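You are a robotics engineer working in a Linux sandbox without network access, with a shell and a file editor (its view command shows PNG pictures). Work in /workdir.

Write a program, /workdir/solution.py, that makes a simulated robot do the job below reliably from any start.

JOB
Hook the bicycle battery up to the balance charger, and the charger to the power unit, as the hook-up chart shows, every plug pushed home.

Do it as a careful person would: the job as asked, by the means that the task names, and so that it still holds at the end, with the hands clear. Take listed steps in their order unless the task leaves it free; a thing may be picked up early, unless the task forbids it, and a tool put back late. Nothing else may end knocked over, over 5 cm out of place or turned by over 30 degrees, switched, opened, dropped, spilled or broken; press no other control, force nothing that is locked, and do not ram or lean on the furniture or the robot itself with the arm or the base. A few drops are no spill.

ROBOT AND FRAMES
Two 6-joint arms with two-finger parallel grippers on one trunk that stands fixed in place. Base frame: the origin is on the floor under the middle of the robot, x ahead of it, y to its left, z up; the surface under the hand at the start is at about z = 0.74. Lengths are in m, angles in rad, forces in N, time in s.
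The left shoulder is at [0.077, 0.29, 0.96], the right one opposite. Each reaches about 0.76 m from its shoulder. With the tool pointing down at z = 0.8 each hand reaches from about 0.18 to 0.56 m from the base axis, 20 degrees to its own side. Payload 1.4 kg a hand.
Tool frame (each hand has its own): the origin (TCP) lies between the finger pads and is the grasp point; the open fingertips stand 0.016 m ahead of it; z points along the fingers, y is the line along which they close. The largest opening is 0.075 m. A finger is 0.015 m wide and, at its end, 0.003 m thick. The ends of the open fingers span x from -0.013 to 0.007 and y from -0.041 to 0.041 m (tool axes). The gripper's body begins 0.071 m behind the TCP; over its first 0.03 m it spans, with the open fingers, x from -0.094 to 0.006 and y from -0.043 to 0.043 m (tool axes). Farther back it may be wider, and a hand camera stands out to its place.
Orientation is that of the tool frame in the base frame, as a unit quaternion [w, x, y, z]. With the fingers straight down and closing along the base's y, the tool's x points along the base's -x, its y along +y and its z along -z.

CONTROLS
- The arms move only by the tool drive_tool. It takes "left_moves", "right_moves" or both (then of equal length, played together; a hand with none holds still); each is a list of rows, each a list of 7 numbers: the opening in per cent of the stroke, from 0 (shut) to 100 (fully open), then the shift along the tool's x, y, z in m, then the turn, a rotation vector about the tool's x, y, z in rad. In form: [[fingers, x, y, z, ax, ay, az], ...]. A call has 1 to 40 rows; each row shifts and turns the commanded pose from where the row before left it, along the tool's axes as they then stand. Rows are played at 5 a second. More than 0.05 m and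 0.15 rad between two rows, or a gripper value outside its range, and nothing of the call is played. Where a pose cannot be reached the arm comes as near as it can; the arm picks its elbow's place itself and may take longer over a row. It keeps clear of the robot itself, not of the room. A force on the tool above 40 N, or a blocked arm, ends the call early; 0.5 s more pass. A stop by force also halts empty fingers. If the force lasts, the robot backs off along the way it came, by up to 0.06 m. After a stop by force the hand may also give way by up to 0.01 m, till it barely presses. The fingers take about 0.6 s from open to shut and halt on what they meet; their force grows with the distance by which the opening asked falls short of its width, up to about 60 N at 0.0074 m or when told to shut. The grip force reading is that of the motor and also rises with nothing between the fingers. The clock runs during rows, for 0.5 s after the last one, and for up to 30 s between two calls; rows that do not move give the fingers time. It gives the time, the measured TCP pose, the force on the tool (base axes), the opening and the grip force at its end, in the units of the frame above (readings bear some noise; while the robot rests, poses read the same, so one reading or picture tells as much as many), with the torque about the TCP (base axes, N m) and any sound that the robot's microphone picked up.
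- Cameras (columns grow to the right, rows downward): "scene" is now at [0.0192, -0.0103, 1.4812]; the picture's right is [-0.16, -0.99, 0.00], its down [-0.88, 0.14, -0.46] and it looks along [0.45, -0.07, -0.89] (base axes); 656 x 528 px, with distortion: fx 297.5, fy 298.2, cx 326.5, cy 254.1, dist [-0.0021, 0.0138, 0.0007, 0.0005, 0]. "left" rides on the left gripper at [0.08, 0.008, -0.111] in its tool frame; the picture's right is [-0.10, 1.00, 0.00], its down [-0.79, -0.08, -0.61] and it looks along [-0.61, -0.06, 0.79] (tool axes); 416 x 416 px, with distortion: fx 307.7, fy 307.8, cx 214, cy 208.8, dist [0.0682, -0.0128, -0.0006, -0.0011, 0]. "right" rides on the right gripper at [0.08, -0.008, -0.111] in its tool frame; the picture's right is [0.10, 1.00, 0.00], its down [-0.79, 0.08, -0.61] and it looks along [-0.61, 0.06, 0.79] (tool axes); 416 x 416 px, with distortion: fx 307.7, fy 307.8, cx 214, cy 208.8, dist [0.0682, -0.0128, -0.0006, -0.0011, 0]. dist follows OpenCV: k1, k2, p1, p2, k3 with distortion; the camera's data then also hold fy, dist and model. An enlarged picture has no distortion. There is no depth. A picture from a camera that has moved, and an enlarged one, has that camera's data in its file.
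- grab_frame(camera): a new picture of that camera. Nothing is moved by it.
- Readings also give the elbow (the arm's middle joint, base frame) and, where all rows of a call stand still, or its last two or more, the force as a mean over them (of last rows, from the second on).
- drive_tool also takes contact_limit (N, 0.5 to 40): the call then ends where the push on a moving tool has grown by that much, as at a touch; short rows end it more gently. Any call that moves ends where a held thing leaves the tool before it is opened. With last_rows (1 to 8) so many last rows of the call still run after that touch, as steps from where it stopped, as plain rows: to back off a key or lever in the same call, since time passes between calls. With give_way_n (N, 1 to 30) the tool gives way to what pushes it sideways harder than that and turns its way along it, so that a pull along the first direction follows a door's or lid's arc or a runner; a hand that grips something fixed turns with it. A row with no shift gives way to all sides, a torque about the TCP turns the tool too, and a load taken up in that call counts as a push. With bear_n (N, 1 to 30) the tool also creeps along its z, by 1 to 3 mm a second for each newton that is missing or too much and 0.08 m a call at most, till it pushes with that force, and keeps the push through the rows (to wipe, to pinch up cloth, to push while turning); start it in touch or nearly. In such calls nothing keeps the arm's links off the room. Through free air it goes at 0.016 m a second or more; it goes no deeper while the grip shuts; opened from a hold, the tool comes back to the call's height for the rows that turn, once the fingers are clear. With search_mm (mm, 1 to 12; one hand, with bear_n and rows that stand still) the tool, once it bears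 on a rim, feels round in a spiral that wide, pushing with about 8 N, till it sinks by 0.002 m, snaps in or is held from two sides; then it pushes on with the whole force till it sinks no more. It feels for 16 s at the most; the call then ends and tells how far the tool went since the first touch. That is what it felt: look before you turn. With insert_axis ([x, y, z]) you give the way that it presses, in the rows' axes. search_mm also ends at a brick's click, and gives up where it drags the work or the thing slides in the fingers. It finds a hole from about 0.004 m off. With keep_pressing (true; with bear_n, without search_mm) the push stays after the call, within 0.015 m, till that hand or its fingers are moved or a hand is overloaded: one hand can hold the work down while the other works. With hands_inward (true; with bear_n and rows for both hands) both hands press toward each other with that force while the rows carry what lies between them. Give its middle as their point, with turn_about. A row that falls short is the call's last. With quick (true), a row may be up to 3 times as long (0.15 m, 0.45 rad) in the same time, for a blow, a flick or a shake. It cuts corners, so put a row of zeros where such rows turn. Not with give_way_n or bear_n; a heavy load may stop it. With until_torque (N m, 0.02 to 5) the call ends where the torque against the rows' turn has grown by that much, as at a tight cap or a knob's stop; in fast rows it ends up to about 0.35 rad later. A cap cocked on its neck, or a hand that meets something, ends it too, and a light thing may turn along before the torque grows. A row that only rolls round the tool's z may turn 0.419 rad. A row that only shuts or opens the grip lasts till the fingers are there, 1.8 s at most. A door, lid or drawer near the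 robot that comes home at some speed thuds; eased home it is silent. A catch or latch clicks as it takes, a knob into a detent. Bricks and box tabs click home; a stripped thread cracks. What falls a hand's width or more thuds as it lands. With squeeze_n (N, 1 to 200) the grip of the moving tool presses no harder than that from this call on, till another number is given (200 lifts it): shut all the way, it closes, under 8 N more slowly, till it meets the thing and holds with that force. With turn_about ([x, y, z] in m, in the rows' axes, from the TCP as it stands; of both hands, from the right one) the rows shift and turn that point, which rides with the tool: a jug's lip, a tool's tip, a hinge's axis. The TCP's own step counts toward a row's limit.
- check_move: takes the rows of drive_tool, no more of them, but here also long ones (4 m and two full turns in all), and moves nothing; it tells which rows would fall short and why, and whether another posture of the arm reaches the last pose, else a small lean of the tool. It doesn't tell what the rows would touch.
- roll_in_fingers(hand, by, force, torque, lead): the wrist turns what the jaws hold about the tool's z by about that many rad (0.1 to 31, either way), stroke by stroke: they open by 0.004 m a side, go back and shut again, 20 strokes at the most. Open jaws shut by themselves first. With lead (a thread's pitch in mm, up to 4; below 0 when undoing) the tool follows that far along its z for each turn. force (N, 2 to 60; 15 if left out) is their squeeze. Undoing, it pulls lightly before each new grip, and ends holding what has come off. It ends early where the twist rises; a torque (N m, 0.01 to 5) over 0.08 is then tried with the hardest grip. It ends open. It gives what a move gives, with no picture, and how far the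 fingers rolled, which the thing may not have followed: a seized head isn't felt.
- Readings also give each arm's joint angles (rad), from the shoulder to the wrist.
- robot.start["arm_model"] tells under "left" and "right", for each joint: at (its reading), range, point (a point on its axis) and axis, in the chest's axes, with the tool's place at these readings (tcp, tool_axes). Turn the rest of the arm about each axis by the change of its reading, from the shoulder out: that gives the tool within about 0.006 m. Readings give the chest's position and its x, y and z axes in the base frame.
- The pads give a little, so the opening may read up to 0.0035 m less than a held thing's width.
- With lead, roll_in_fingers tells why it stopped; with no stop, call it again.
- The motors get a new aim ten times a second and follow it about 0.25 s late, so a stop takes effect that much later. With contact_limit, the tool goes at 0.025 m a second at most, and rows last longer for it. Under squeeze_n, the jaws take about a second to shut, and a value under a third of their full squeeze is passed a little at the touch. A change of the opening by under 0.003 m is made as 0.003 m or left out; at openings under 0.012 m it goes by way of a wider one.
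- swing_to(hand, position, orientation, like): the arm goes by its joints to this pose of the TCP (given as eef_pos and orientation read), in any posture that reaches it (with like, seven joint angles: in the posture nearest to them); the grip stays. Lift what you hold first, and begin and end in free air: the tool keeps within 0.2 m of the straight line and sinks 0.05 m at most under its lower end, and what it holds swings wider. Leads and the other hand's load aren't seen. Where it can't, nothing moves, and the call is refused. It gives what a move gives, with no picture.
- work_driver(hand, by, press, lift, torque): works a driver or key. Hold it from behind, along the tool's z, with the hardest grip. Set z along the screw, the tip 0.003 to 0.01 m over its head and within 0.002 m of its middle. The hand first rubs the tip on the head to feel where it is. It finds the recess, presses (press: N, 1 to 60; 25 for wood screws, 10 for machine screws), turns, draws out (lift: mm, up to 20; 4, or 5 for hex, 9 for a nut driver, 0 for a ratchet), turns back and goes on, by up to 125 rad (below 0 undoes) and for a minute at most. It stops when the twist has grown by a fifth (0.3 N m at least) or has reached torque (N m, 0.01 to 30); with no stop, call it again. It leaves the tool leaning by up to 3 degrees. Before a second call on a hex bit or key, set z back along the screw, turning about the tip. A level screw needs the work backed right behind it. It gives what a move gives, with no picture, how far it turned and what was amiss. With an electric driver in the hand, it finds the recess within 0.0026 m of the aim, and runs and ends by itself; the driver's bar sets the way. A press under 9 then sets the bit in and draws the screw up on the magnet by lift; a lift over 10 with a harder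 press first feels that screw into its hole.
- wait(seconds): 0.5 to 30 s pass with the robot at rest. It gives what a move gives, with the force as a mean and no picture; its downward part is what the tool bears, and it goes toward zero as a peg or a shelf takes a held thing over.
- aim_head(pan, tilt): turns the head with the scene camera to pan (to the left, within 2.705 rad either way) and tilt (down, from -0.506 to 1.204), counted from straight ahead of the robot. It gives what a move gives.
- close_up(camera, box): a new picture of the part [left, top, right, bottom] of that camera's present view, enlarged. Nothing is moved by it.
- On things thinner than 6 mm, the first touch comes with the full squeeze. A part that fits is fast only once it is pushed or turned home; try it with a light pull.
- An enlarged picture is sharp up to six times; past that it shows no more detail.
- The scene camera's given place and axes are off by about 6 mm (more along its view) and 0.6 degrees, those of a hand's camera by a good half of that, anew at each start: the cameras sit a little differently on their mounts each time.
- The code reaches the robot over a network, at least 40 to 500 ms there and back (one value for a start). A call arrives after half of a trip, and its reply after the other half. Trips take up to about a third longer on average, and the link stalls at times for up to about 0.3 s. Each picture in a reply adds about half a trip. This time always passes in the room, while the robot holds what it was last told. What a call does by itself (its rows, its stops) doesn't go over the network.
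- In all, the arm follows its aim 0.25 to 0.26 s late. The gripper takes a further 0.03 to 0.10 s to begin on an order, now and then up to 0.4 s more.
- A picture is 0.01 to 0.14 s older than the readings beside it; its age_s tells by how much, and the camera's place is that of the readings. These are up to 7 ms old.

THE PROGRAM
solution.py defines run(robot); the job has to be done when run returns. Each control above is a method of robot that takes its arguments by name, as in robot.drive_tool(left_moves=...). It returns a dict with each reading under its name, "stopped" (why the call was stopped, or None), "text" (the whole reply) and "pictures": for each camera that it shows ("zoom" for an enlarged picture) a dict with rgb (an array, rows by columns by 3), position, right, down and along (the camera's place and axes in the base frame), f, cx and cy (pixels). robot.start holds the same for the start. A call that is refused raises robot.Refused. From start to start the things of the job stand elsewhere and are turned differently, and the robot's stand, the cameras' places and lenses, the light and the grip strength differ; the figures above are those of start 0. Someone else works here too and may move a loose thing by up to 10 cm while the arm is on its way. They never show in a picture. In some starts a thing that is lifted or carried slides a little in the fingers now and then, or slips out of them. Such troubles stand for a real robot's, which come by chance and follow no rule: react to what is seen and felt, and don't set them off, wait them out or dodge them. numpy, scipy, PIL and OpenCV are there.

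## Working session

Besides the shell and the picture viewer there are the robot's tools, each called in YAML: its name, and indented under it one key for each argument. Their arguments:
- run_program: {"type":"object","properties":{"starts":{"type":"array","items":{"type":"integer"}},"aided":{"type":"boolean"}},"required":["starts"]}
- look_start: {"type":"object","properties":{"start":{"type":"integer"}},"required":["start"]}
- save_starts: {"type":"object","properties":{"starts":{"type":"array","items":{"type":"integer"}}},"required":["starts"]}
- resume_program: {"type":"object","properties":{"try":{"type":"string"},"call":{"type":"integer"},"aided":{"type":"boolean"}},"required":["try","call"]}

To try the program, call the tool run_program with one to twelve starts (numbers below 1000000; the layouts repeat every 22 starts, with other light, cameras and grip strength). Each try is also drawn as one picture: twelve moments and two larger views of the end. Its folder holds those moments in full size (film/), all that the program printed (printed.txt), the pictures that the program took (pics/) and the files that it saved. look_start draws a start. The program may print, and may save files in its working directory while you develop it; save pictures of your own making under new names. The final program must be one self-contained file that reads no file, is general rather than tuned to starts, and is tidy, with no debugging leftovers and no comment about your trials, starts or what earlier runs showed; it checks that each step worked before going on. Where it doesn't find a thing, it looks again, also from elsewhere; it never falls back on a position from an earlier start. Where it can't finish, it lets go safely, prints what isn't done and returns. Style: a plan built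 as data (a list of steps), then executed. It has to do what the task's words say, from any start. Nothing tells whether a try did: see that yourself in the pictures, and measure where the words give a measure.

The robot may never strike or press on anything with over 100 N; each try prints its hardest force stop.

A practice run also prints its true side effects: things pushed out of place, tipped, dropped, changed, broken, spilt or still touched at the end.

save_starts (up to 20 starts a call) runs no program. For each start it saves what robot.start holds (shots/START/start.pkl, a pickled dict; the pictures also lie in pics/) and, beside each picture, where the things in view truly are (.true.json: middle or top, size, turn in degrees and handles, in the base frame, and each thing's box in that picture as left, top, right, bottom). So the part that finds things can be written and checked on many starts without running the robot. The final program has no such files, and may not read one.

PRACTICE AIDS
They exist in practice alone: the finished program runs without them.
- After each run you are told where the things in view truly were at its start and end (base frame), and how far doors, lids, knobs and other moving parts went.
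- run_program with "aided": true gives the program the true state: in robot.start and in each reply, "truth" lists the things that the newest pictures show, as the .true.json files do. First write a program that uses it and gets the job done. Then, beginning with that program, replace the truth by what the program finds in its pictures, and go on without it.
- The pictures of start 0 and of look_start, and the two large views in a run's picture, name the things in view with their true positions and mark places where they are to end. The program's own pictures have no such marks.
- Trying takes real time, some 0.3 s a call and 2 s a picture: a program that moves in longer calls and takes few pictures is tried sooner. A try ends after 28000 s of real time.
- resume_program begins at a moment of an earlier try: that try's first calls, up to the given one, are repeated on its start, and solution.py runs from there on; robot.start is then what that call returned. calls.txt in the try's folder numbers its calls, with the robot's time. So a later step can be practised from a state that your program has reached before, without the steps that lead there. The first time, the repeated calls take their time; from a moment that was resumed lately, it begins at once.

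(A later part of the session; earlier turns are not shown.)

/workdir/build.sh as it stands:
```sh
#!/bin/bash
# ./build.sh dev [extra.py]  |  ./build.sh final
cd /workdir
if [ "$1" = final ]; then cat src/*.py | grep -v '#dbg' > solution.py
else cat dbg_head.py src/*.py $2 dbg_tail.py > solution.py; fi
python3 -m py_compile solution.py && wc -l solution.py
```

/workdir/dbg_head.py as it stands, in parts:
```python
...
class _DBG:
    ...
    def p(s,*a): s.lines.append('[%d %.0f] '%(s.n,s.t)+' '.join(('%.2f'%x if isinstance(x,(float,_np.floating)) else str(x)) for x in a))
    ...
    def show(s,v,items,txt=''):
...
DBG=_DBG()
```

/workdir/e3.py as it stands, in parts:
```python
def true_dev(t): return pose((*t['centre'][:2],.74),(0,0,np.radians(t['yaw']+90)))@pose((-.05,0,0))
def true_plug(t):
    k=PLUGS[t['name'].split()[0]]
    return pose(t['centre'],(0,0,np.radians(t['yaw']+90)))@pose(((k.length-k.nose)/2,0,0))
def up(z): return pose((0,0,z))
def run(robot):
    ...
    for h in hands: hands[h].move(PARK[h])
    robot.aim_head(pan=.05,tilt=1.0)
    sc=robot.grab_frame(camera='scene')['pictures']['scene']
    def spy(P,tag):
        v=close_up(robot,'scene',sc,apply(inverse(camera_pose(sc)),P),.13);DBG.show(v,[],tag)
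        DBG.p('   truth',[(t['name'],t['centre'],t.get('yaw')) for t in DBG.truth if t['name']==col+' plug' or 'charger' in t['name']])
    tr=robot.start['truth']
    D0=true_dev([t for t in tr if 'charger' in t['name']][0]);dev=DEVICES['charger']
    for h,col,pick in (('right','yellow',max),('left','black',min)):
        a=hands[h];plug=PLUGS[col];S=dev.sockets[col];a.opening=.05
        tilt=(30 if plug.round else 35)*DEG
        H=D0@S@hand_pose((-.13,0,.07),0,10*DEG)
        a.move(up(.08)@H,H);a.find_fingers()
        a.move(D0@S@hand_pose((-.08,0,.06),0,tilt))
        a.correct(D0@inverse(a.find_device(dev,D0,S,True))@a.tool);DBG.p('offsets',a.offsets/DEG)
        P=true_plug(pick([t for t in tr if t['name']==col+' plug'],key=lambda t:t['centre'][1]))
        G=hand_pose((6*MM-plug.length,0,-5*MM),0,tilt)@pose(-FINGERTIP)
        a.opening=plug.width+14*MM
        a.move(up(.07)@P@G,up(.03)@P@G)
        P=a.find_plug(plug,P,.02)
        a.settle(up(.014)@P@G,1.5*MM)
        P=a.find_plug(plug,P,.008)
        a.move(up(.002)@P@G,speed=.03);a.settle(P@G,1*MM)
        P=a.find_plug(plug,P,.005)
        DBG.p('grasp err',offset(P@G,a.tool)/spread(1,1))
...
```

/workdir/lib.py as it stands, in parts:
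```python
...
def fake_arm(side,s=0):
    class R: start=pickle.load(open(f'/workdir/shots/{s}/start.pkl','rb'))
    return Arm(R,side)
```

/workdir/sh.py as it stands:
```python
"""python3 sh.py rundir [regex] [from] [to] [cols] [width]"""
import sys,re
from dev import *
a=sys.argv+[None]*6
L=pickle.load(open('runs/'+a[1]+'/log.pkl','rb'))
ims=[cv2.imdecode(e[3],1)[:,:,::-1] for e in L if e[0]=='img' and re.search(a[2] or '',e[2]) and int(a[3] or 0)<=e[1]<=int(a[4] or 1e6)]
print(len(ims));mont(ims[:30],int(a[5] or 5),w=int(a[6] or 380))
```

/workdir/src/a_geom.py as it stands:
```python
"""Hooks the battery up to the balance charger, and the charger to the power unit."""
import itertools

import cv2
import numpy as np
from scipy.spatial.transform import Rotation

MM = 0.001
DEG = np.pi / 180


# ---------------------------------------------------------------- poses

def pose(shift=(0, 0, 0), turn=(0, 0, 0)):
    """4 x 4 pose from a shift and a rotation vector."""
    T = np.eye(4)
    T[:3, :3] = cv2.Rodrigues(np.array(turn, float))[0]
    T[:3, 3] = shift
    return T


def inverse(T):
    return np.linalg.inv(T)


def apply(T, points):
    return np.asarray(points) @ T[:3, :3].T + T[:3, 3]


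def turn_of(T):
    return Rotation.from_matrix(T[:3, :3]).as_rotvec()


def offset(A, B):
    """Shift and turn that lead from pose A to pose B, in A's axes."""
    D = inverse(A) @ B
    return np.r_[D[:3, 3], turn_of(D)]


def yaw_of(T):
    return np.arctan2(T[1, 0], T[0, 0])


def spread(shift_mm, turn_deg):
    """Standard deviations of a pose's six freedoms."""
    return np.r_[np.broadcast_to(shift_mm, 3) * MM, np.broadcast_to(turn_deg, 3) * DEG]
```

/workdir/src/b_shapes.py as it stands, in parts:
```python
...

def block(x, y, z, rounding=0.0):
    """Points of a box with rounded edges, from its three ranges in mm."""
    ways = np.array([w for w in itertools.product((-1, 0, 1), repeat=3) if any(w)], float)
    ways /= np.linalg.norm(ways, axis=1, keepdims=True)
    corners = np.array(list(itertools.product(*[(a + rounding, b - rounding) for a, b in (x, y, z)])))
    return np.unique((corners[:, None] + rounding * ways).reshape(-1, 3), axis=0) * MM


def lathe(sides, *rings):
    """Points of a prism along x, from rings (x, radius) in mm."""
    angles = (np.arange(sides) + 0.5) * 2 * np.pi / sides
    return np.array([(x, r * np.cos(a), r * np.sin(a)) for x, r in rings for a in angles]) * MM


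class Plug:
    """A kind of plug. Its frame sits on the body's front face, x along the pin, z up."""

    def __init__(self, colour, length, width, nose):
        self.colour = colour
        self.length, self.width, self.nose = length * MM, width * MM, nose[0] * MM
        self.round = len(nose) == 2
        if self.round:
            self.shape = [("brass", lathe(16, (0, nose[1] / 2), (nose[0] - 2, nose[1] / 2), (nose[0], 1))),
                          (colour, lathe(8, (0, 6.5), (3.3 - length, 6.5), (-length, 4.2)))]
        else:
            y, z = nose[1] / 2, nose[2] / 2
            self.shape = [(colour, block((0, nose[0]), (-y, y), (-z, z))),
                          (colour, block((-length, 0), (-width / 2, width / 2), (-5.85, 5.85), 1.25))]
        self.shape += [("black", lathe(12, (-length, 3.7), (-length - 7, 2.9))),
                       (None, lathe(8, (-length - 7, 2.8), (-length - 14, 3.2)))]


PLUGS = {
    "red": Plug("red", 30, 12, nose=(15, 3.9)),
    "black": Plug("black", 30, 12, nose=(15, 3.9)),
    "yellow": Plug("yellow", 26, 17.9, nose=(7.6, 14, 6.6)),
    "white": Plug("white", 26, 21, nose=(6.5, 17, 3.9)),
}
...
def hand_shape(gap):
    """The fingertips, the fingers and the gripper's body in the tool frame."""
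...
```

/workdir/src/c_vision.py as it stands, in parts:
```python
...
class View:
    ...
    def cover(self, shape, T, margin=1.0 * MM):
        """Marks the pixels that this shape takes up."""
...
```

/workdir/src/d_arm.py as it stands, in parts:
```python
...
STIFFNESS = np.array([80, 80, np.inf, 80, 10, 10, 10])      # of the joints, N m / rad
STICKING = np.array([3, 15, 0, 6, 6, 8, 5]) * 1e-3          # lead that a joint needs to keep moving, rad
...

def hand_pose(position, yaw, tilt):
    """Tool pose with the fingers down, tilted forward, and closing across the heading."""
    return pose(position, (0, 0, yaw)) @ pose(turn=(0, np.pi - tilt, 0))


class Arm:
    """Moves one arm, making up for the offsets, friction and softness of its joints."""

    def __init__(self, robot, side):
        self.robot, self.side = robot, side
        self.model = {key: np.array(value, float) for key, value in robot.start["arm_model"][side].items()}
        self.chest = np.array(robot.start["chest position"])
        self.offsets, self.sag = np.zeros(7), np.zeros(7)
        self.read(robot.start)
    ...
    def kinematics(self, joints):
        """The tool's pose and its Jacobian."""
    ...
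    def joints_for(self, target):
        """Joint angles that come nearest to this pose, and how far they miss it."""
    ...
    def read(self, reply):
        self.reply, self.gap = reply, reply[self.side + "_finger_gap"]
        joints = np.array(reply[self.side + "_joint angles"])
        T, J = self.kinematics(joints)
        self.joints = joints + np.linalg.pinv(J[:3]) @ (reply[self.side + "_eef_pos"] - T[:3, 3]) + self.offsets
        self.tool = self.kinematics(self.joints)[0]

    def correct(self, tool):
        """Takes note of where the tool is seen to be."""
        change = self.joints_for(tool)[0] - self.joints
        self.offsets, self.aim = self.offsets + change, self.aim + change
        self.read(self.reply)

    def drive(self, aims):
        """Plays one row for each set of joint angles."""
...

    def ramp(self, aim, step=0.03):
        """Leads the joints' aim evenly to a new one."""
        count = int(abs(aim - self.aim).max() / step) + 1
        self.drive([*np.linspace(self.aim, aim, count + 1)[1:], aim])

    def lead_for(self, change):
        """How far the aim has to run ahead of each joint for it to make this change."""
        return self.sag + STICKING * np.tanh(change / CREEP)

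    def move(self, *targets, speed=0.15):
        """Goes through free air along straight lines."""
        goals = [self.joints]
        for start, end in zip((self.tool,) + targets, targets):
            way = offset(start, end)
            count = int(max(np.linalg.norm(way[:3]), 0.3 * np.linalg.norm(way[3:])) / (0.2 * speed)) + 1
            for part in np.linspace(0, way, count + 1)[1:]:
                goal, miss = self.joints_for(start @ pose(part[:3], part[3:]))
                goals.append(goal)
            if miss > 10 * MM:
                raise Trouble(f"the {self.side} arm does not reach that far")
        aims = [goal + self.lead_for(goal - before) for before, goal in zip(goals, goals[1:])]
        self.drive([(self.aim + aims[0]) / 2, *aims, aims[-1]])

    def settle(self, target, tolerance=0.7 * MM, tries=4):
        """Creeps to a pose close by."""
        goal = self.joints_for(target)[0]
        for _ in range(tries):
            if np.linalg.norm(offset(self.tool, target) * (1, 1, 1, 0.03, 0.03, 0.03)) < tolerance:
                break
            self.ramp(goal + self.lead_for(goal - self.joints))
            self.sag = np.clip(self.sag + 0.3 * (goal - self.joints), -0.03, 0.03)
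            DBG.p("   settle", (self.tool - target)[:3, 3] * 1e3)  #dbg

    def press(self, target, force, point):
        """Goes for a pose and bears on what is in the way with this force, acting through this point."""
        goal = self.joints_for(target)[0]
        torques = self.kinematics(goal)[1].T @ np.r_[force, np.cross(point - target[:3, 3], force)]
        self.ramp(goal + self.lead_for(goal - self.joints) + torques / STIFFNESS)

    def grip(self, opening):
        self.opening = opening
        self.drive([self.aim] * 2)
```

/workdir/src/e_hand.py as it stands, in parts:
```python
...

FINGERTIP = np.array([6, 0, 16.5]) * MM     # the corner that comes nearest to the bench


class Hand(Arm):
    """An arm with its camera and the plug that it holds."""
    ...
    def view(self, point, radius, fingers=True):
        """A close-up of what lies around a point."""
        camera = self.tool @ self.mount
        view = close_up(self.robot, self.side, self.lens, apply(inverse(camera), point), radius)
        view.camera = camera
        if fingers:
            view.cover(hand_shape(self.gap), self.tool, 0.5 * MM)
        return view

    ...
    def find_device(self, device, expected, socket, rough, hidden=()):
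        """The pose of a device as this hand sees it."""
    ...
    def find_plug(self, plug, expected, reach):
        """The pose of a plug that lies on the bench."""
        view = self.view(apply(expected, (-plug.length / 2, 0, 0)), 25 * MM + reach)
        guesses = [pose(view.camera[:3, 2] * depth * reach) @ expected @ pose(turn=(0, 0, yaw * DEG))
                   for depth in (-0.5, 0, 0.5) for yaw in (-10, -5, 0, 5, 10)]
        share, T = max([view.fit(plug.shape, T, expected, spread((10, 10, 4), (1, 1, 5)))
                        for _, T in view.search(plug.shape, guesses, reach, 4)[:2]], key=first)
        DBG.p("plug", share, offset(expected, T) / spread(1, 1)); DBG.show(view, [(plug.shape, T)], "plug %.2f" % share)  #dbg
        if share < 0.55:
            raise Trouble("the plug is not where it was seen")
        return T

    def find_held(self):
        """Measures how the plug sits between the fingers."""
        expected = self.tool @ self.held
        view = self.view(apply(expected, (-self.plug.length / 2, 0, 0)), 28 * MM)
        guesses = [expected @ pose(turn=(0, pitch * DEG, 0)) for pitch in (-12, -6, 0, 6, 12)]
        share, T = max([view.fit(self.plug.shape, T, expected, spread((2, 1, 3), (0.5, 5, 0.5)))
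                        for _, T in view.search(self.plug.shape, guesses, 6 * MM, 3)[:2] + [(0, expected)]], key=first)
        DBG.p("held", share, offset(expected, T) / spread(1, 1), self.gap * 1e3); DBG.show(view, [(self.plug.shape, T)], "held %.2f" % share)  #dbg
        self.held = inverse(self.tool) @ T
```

View /workdir/v/a.png

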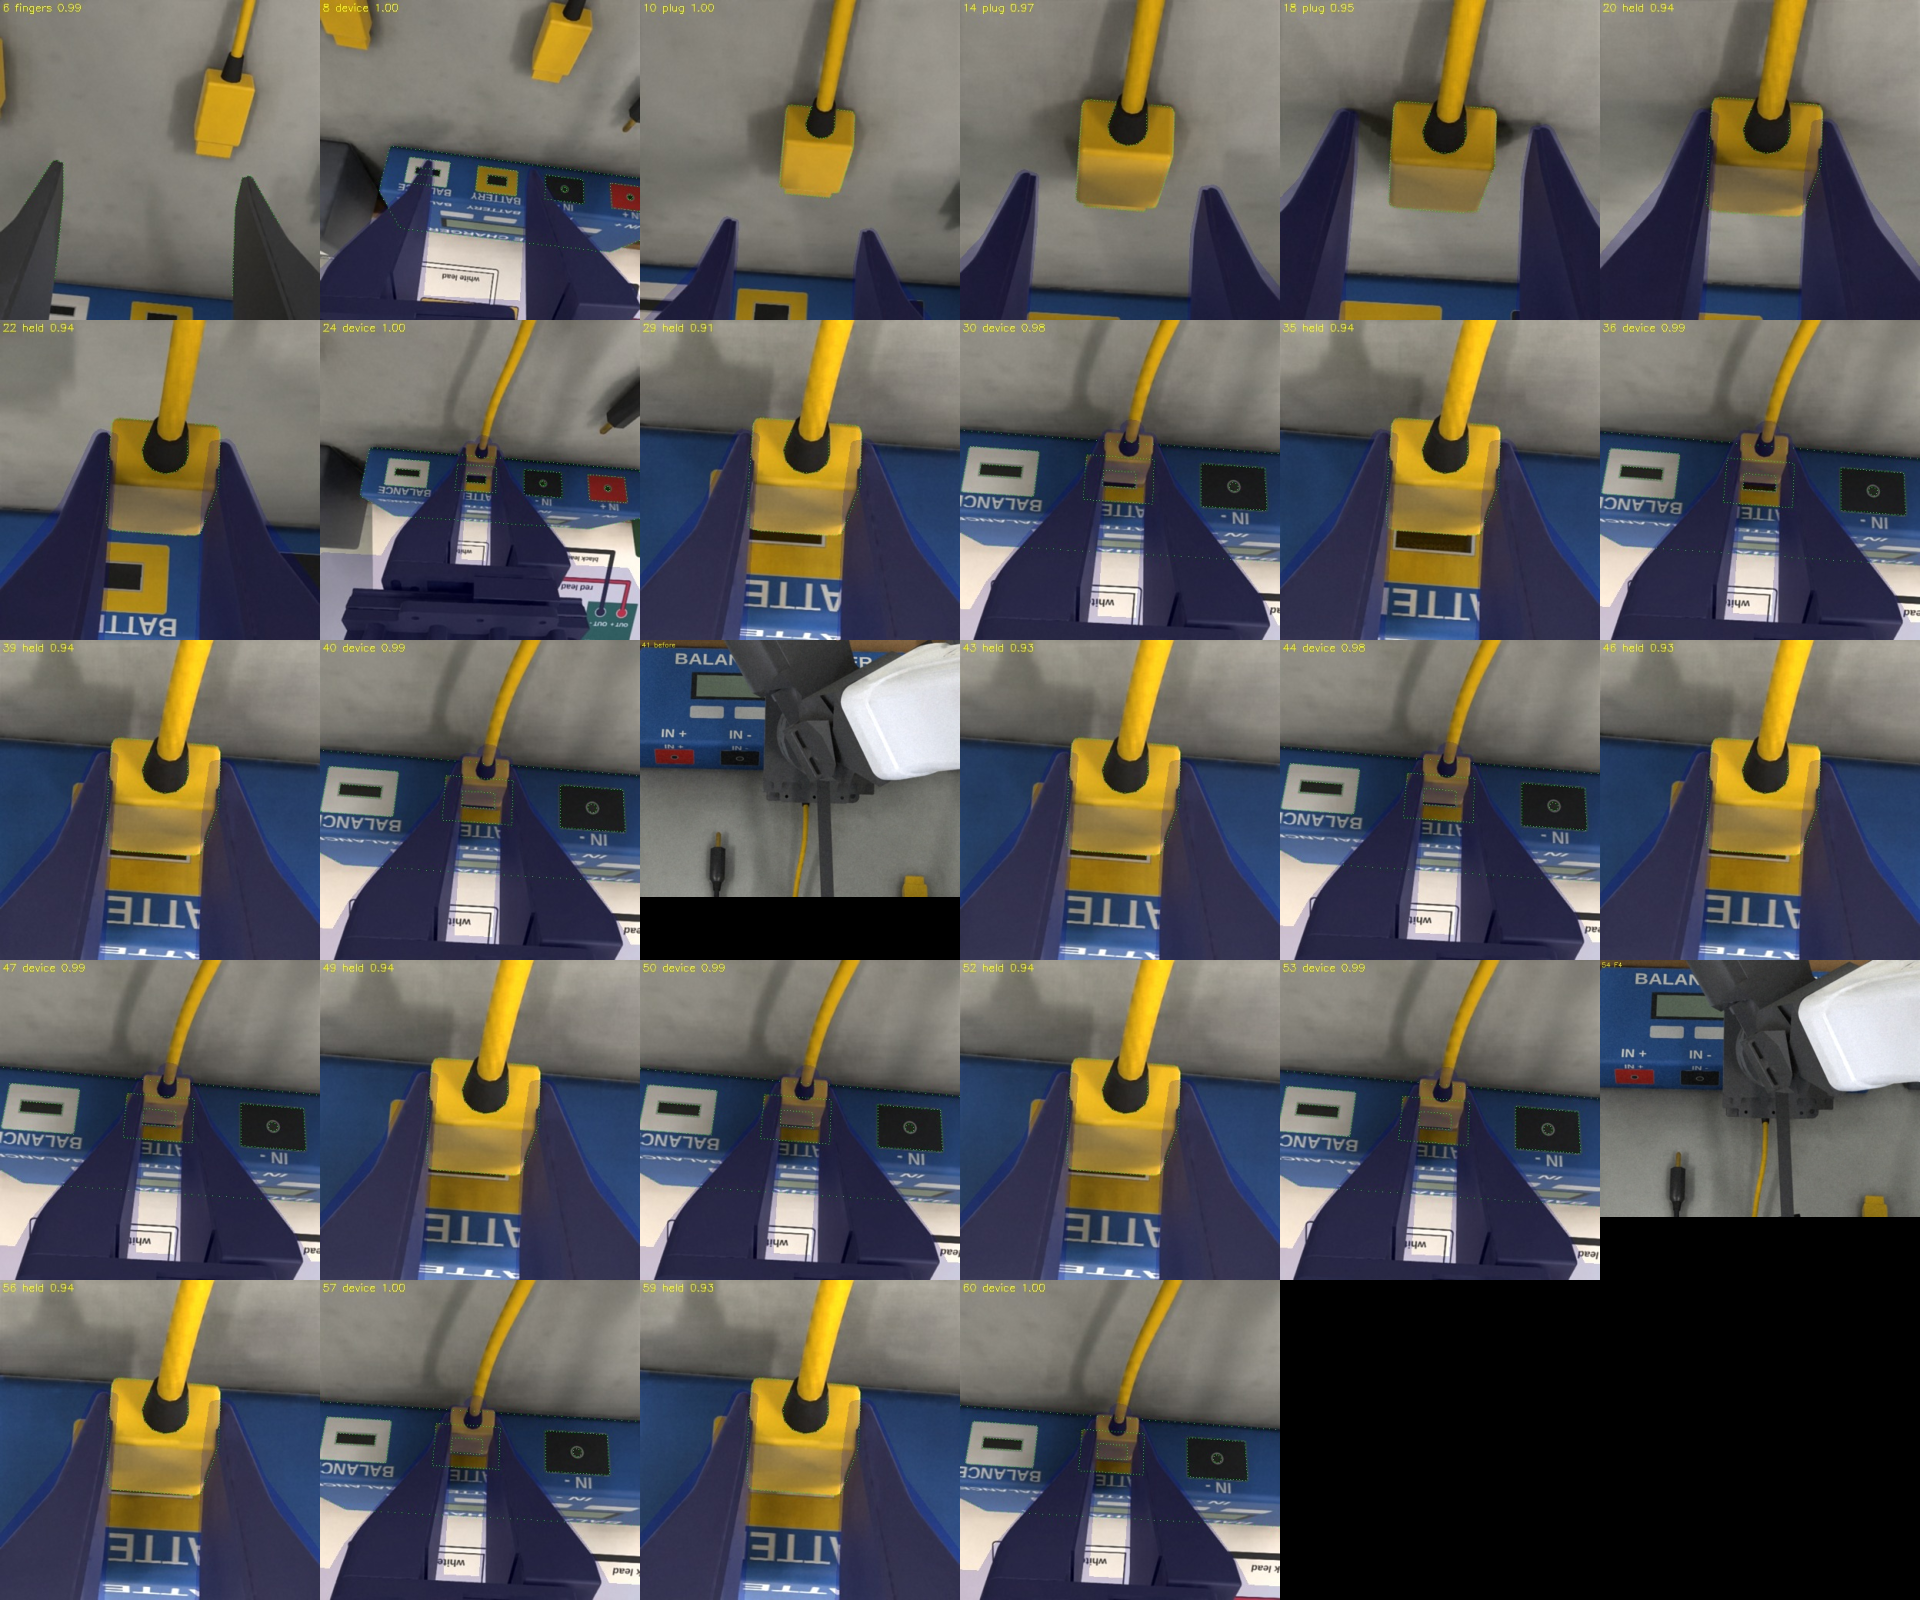

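```bash
cd /workdir && cat > pd.py <<'E'
from lib import *
L=pickle.load(open('runs/'+sys.argv[1]+'/log.pkl','rb'));s=int(sys.argv[1].split('start')[1]);A={h:fake_arm(h,s%22) for h in('left','right')};t=0
np.set_printoptions(precision=1)
for e in L:
    if e[0]!='drive':continue
    r=e[6];a=A[e[1]];dt=r['time_s']-t;t=r['time_s']
    if abs(e[2]-e[4]).max()>.06: print(e[1],'t %.1f dt %.1f rows %d'%(t,dt,e[5]),((e[2]-e[4])*1e3).round(),(a.kinematics(e[2])[0]-e[3])[:3,3]*1e3,r[e[1]+'_ft_force'],r[e[1]+'_torque'],(r['stopped'] or '')[:20])
E
python3 pd.py 013_start1; python3 sh.py 013_start1 '' 83 129 6 320
```

```text
right t 44.8 dt 1.6 rows 3 [ -18.   10.    0.  -31. -103.   41.    5.] [34.2  5.3 15.4] [-7.5, -1.9, 2.5] [0.02, 0.0, 0.02] 
right t 46.7 dt 1.9 rows 4 [ -17.   -3.    0.  -43. -164.   65.    2.] [51.3 12.1 34.7] [-10.5, -2.9, 1.0] [-0.04, 0.1, 0.0] 
right t 48.8 dt 2.1 rows 4 [ -24.  -17.    0.  -57. -208.   81.   -4.] [66.2 13.5 54.3] [-10.7, -2.0, -2.3] [-0.01, 0.15, -0.03] 
right t 51.4 dt 2.6 rows 4 [ -36.  -53.    0.  -62. -317.  136.   -1.] [95.  14.3 92.5] [-0.3, -0.3, 0.7] [0.0, 0.16, -0.01] stopped in row 4 (ri
right t 55.8 dt 4.4 rows 15 [ -47.  -58.    0.  -93. -445.  189.   -2.] [127.9  18.3 126.2] [-1.9, -0.5, -0.1] [0.06, 0.07, 0.01] stopped in row 15 (r
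right t 60.7 dt 4.9 rows 20 [ -53.  -44.    0. -131. -545.  217.   20.] [148.4  21.1 154. ] [-1.0, -0.3, 0.1] [0.04, 0.17, -0.01] stopped in row 20 (r
right t 63.8 dt 3.1 rows 10 [ -17.    3.    0.  -67. -198.   30.   26.] [60.3 25.5 42.7] [-15.0, -5.4, 2.6] [-0.05, 0.13, -0.06] 
right t 70.1 dt 1.7 rows 6 [  1. -21.   0.   4.  92. -30.  17.] [-17.1  -5.4  -1.8] [2.5, 2.0, -0.7] [-0.01, -0.02, 0.02] 
right t 74.5 dt 4.4 rows 18 [ -11.  104.    0. -135.  105.   -4.  -37.] [ 4.7 -3.7 15.9] [-0.2, 0.5, -0.6] [-0.03, -0.04, -0.03] 
left t 123.6 dt 3.1 rows 11 [-10.   5.   0. -35. -68.  23.   8.] [26.7 -9.5 10.5] [-7.3, 1.8, 0.1] [0.07, -0.02, 0.01] 
left t 125.9 dt 2.3 rows 4 [ -24.   -1.    0.  -42. -155.   60.   11.] [ 53.8 -11.9  21.1] [-11.7, 3.3, 0.7] [0.05, 0.05, 0.05] 
left t 128.2 dt 2.3 rows 5 [ -43.   -5.    0.  -55. -269.  103.    5.] [ 89.  -12.9  34.8] [-16.7, 2.9, 2.8] [0.01, 0.09, 0.07] 
left t 131.1 dt 2.9 rows 5 [ -54.  -18.    0.  -61. -425.  187.    4.] [132.5 -16.8  56. ] [1.8, -0.4, 0.2] [-0.02, 0.16, 0.0] stopped in row 5 (le
left t 136.8 dt 5.7 rows 19 [ -66.  -34.    0.  -81. -476.  214.   16.] [150.2 -15.1  85.3] [-2.5, 0.6, -0.5] [-0.06, 0.05, 0.05] stopped in row 19 (l
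left t 144.3 dt 7.5 rows 31 [ -78.  -69.    0. -103. -592.  272.   27.] [170.4 -18.5 149.5] [-4.0, 2.9, -0.6] [-0.02, 0.05, 0.03] stopped in row 31 (l
left t 148.9 dt 4.6 rows 13 [ -30.  -40.    0.  -58. -283.   91.   30.] [ 87.1 -31.9  64. ] [-0.1, 0.1, -0.2] [-0.01, 0.11, -0.01] stopped in row 13 (l
left t 154.6 dt 1.8 rows 6 [  6.  -4.   0. -18.  94. -28.  13.] [-15.7   2.8  -1.7] [2.6, -1.4, -0.9] [-0.01, 0.03, -0.05] 
left t 160.0 dt 5.4 rows 23 [  76.   84.    0. -140.   89.   78.   33.] [ 7.4  2.8 19.7] [-0.7, -2.1, -1.4] [0.06, 0.0, 0.06] 
19
```

View /workdir/v/a.png

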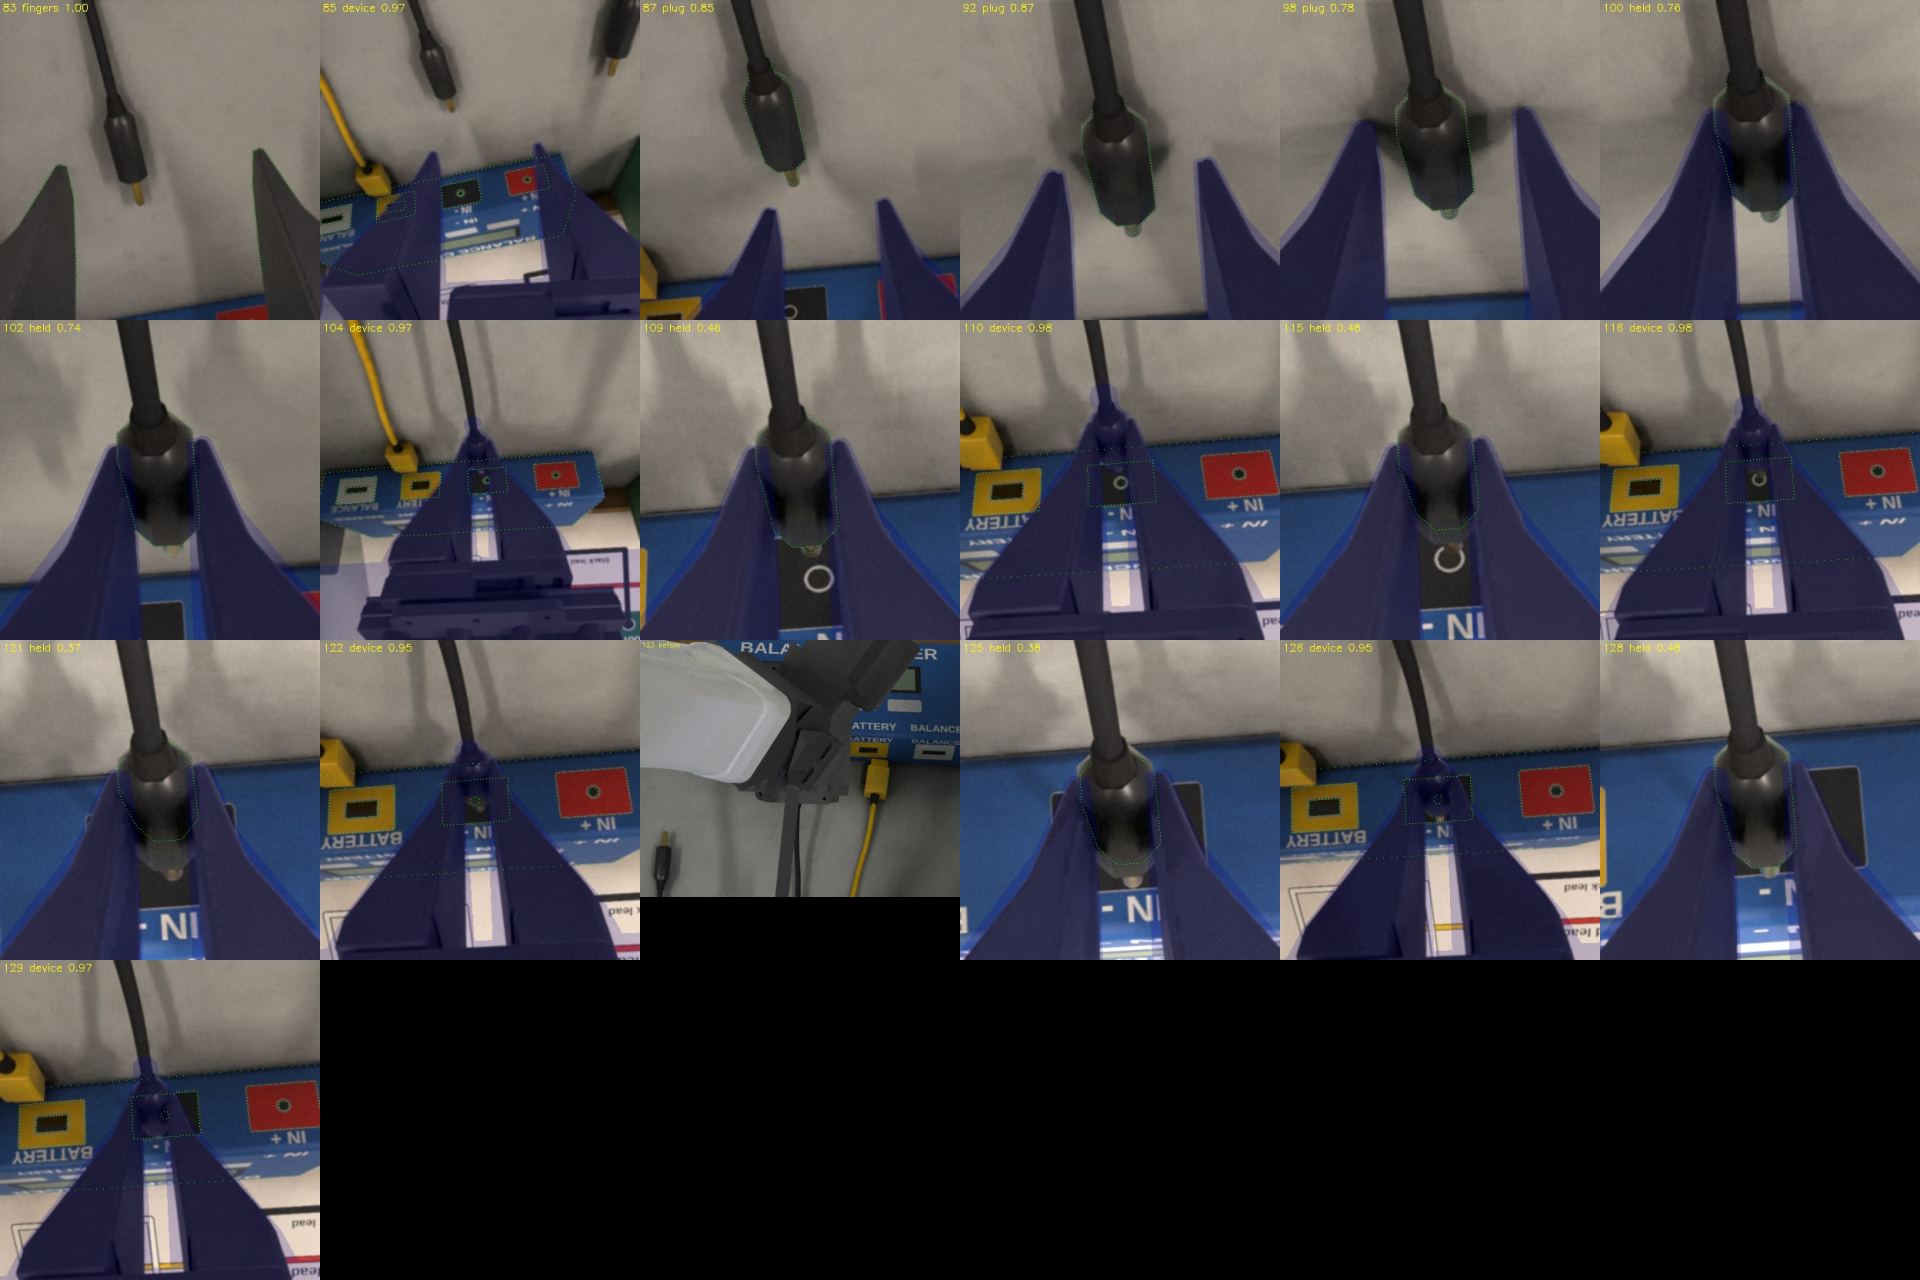

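```bash
cd /workdir && python3 - <<'E'
s=open('src/b_shapes.py').read()
a=s.index('class Plug:');b=s.index('PLUGS = {')
s=s[:a]+'''class Plug:
    """A kind of plug. Its frame is where it is gripped, x along the pin, z up."""

    def __init__(self, colour, length, width, nose):
        self.colour, self.width, self.nose = colour, width * MM, nose[0] * MM
        self.round = len(nose) == 2
        rear, front, tip = -9, length - 9, length - 9 + nose[0]
        self.tip = pose((tip * MM, 0, 0))
        if self.round:
            self.shape = [("brass", lathe(16, (front, nose[1] / 2), (tip - 2, nose[1] / 2), (tip, 1))),
                          (colour, lathe(8, (front, 6.5), (rear + 3.3, 6.5), (rear, 4.2)))]
        else:
            y, z = nose[1] / 2, nose[2] / 2
            self.shape = [(colour, block((front, tip), (-y, y), (-z, z))),
                          (colour, block((rear, front), (-width / 2, width / 2), (-5.85, 5.85), 1.25))]
        self.shape += [("black", lathe(12, (rear, 3.7), (rear - 7, 2.9))),
                       (None, lathe(8, (rear - 7, 2.8), (rear - 14, 3.2)))]
        self.tilt = (30 if self.round else 35) * DEG
        self.grasp = hand_pose((-3 * MM, 0, -6 * MM), 0, self.tilt) @ pose(-FINGERTIP)


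'''+s[b:]
s=s.replace("nose=(7.6, 14, 6.6)","nose=(8, 14, 6.6)").replace("nose=(6.5, 17, 3.9)","nose=(7, 17, 3.9)")
s=s.replace('''

def block(x''','''FINGERTIP = np.array([6, 0, 16.5]) * MM     # the corner that comes nearest to the bench


def block(x''')
open('src/b_shapes.py','w').write(s)
s=open('src/d_arm.py').read()
a=s.index('def hand_pose');b=s.index('class Arm')
hp=s[a:b];s=s[:a]+s[b:]
s=s.replace('''    def ramp(self, aim, step=0.03):
        """Leads the joints' aim evenly to a new one."""
        count = int(abs(aim - self.aim).max() / step) + 1
        self.drive([*np.linspace(self.aim, aim, count + 1)[1:], aim])
''','''    def ramp(self, *aims):
        """Leads the joints' aim evenly through new ones."""
        rows = []
        for start, end in zip((self.aim,) + aims, aims):
            rows += [*np.linspace(start, end, int(abs(end - start).max() / 0.05) + 2)[1:], end]
        self.drive(rows)
''')
s=s.replace('''aims[-1]])

''','''aims[-1]])
        self.aim = self.joints + np.clip(self.aim - self.joints, -STICKING - 0.012, STICKING + 0.012)

''')
s=s.replace('''            self.ramp(goal + self.lead_for(goal - self.joints))
            self.sag = np.clip(self.sag + 0.3 * (goal - self.joints), -0.03, 0.03)
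''','''            change = goal - self.joints
            self.ramp(goal + self.lead_for(change))
            rest = goal - self.joints
            self.sag = np.clip(self.sag + np.where(rest * change > 0, 0.6, 0.25) * rest, -0.03, 0.03)
''')
a=s.index('    def press');b=s.index('    def grip')
s=s[:a]+'''    def press(self, target, line, *forces):
        """Goes for a pose and bears on what is in the way with each force in turn, along the line's x axis."""
        goal = self.joints_for(target)[0]
        J = self.kinematics(goal)[1]
        give = J.T @ np.r_[line[:3, 0], np.cross((line - target)[:3, 3], line[:3, 0])] / STIFFNESS
        self.ramp(*[goal + self.lead_for(goal - self.joints) + force * give for force in forces])

'''+s[b:]
open('src/d_arm.py','w').write(s)
open('src/a_geom.py','a').write('\n\n'+hp.rstrip()+'\n')
s=open('src/e_hand.py').read()
s=s.replace("FINGERTIP = np.array([6, 0, 16.5]) * MM     # the corner that comes nearest to the bench\n\n\n","")
s=s.replace("view.cover(hand_shape(self.gap), self.tool, 0.5 * MM)","view.cover(hand_shape(self.gap if self.held is None else self.plug.width), self.tool, 0.5 * MM)")
s=s.replace("apply(expected, (-plug.length / 2, 0, 0))","expected[:3, 3]").replace("apply(expected, (-self.plug.length / 2, 0, 0))","expected[:3, 3]")
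s=s.replace("spread((2, 1, 3), (0.5, 5, 0.5))","spread((2, 0.5, 0.05), (0.3, 3, 0.3))")
open('src/e_hand.py','w').write(s)
s=open('e3.py').read()
s=s.replace("@pose(((k.length-k.nose)/2,0,0))","@pose((.009-(k.tip[0,3]+.009)/2,0,0))")
s=s.replace("(('right','yellow',max),('left','black',min))","(('right','yellow',max),('left','black',min),('right','white',max),('left','red',min))")
s=s.replace("a.correct(D0@inverse(a.find_device(dev,D0,S,True))@a.tool);","a.correct(D0@inverse(a.find_device(dev,D0,S,True))@a.tool) if col in('yellow','black') else 0;")
a=s.index("        G=hand_pose");
s=s[:a]+'''        G=plug.grasp
        a.opening=plug.width+14*MM
        a.move(up(.07)@P@G,up(.03)@P@G)
        P=a.find_plug(plug,P,.02)
        a.settle(up(.014)@P@G,1.5*MM)
        P=a.find_plug(plug,P,.008)
        a.move(up(.002)@P@G,speed=.03)
        a.press(up(-.003)@P@G,P@pose(turn=(0,np.pi/2,0)),2)
        DBG.p('touch err',offset(P,a.tool@inverse(G))/spread(1,1))
        P=a.find_plug(plug,P,.005)
        DBG.p('grasp err',offset(P,a.tool@inverse(G))/spread(1,1))
        a.grip(0);a.plug=plug
        DBG.p('gap',a.gap*1e3,a.reply[h+'_finger_force'])
        a.held=inverse(G)
        a.move(up(.015)@a.tool,speed=.06);a.find_held()
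        D=D0
        def at(x,z=0): return D@S@pose((x,0,z))@inverse(a.held@plug.tip)
        def tip(): return offset(D@S,a.tool@a.held@plug.tip)/spread(1,1)
        a.move(up(.02)@a.tool,at(-.03,.02),at(-.02,.003))
        D=a.find_device(dev,D,S,True);DBG.p('tip',tip())
        for x in (-.006,-.004,-.004,-.004,-.004):
            a.settle(at(x),tries=3);D=a.find_device(dev,D,S,False);DBG.p('tip',tip())
            if np.hypot(*tip()[1:3])<.8 and x>-.005: break
        spy((D0@S)[:3,3],'before')
        for x,F in ((.003,[0]),(.005,[3]),(.006,[7]),(plug.nose,[12,4]),(plug.nose,[18,4]),(plug.nose,[24,4]),(plug.nose,[30,4])):
            try: a.press(at(x),D@S,*F)
            except Trouble as e: DBG.p(e)
            D=a.find_device(dev,D,S,False)
            DBG.p('PUSH',F,'seen',tip(),a.reply[h+'_ft_force'])
            spy((D0@S)[:3,3],'F%d'%F[0])
            if tip()[0]>plug.nose*1e3-1.5 or np.hypot(*tip()[1:3])>3.5: break
        a.ramp(a.joints+a.sag)
        a.grip(plug.width+.012)
        a.move(pose((-.01,0,.04))@a.tool,speed=.06)
        a.held=None
        DBG.show(a.view((D@S)[:3,3],.05),[],'after')
        a.move(up(.08)@a.tool,PARK[h]);spy((D0@S)[:3,3],'end')
'''
s=s.replace("[(t['name'],t['centre'],t.get('yaw')) for t in DBG.truth if t['name']==col+' plug' or 'charger' in t['name']]","[offset(true_dev(d)@S,true_plug(t)@plug.tip)[[0,1,2,5]]/spread(1,1)[[0,1,2,5]] for t in DBG.truth if t['name']==col+' plug' and t['centre'][2]>.75 for d in DBG.truth if 'charger' in d['name']]")
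open('e3.py','w').write(s)
E
./build.sh dev e3.py
```

```text
605 solution.py
```

run_program:
  starts: [1]
  aided: true

```text
start 1: the program ran to its end; ended at 229 s after 221 calls; force stops 0; side effects: none; picture: runs/014_start1/film.png
truly, at the start (base frame, m): red lead middle [0.305, 0.249, 0.743]; red plug middle [0.419, 0.285, 0.746], turned -96.0 degrees; red plug middle [0.409, 0.191, 0.746], turned -96.0 degrees; black lead middle [0.297, 0.068, 0.743]; black plug middle [0.407, 0.117, 0.746], turned -89.0 degrees; black plug middle [0.408, 0.023, 0.746], turned -89.0 degrees; yellow lead middle [0.274, -0.084, 0.743]; yellow plug middle [0.382, -0.038, 0.746], turned -91.0 degrees; yellow plug middle [0.381, -0.132, 0.746], turned -91.0 degrees; white lead middle [0.347, -0.252, 0.743]; white plug middle [0.451, -0.199, 0.746], turned -87.0 degrees; white plug middle [0.456, -0.293, 0.746], turned -87.0 degrees; green power unit middle [0.555, 0.225, 0.775], turned -90.0 degrees; blue balance charger middle [0.544, -0.018, 0.761], turned -89.0 degrees; grey bicycle battery middle [0.554, -0.233, 0.78], turned -88.0 degrees; teal cell middle [0.315, 0.423, 0.755], turned -90.0 degrees
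truly, at the end (base frame, m): red lead middle [0.366, 0.146, 0.747]; red plug middle [0.42, 0.287, 0.746], turned -52.0 degrees; red plug middle [0.499, 0.065, 0.761], turned -92.0 degrees; black lead middle [0.349, 0.042, 0.746]; black plug middle [0.407, 0.117, 0.746], turned -88.0 degrees; black plug middle [0.497, 0.01, 0.761], turned -92.0 degrees; yellow lead middle [0.341, -0.059, 0.747]; yellow plug middle [0.493, -0.043, 0.761], turned -93.0 degrees; yellow plug middle [0.381, -0.132, 0.746], turned -92.0 degrees; white lead middle [0.375, -0.179, 0.748]; white plug middle [0.49, -0.098, 0.761], turned -88.0 degrees; white plug middle [0.458, -0.293, 0.746], turned -111.0 degrees; teal cell middle [0.315, 0.423, 0.755], turned -90.0 degrees; teal cell middle [0.315, 0.459, 0.755], turned -90.0 degrees; teal cell middle [0.315, 0.495, 0.755], turned -90.0 degrees; cell rest middle [0.315, 0.495, 0.745], turned -90.0 degrees
```

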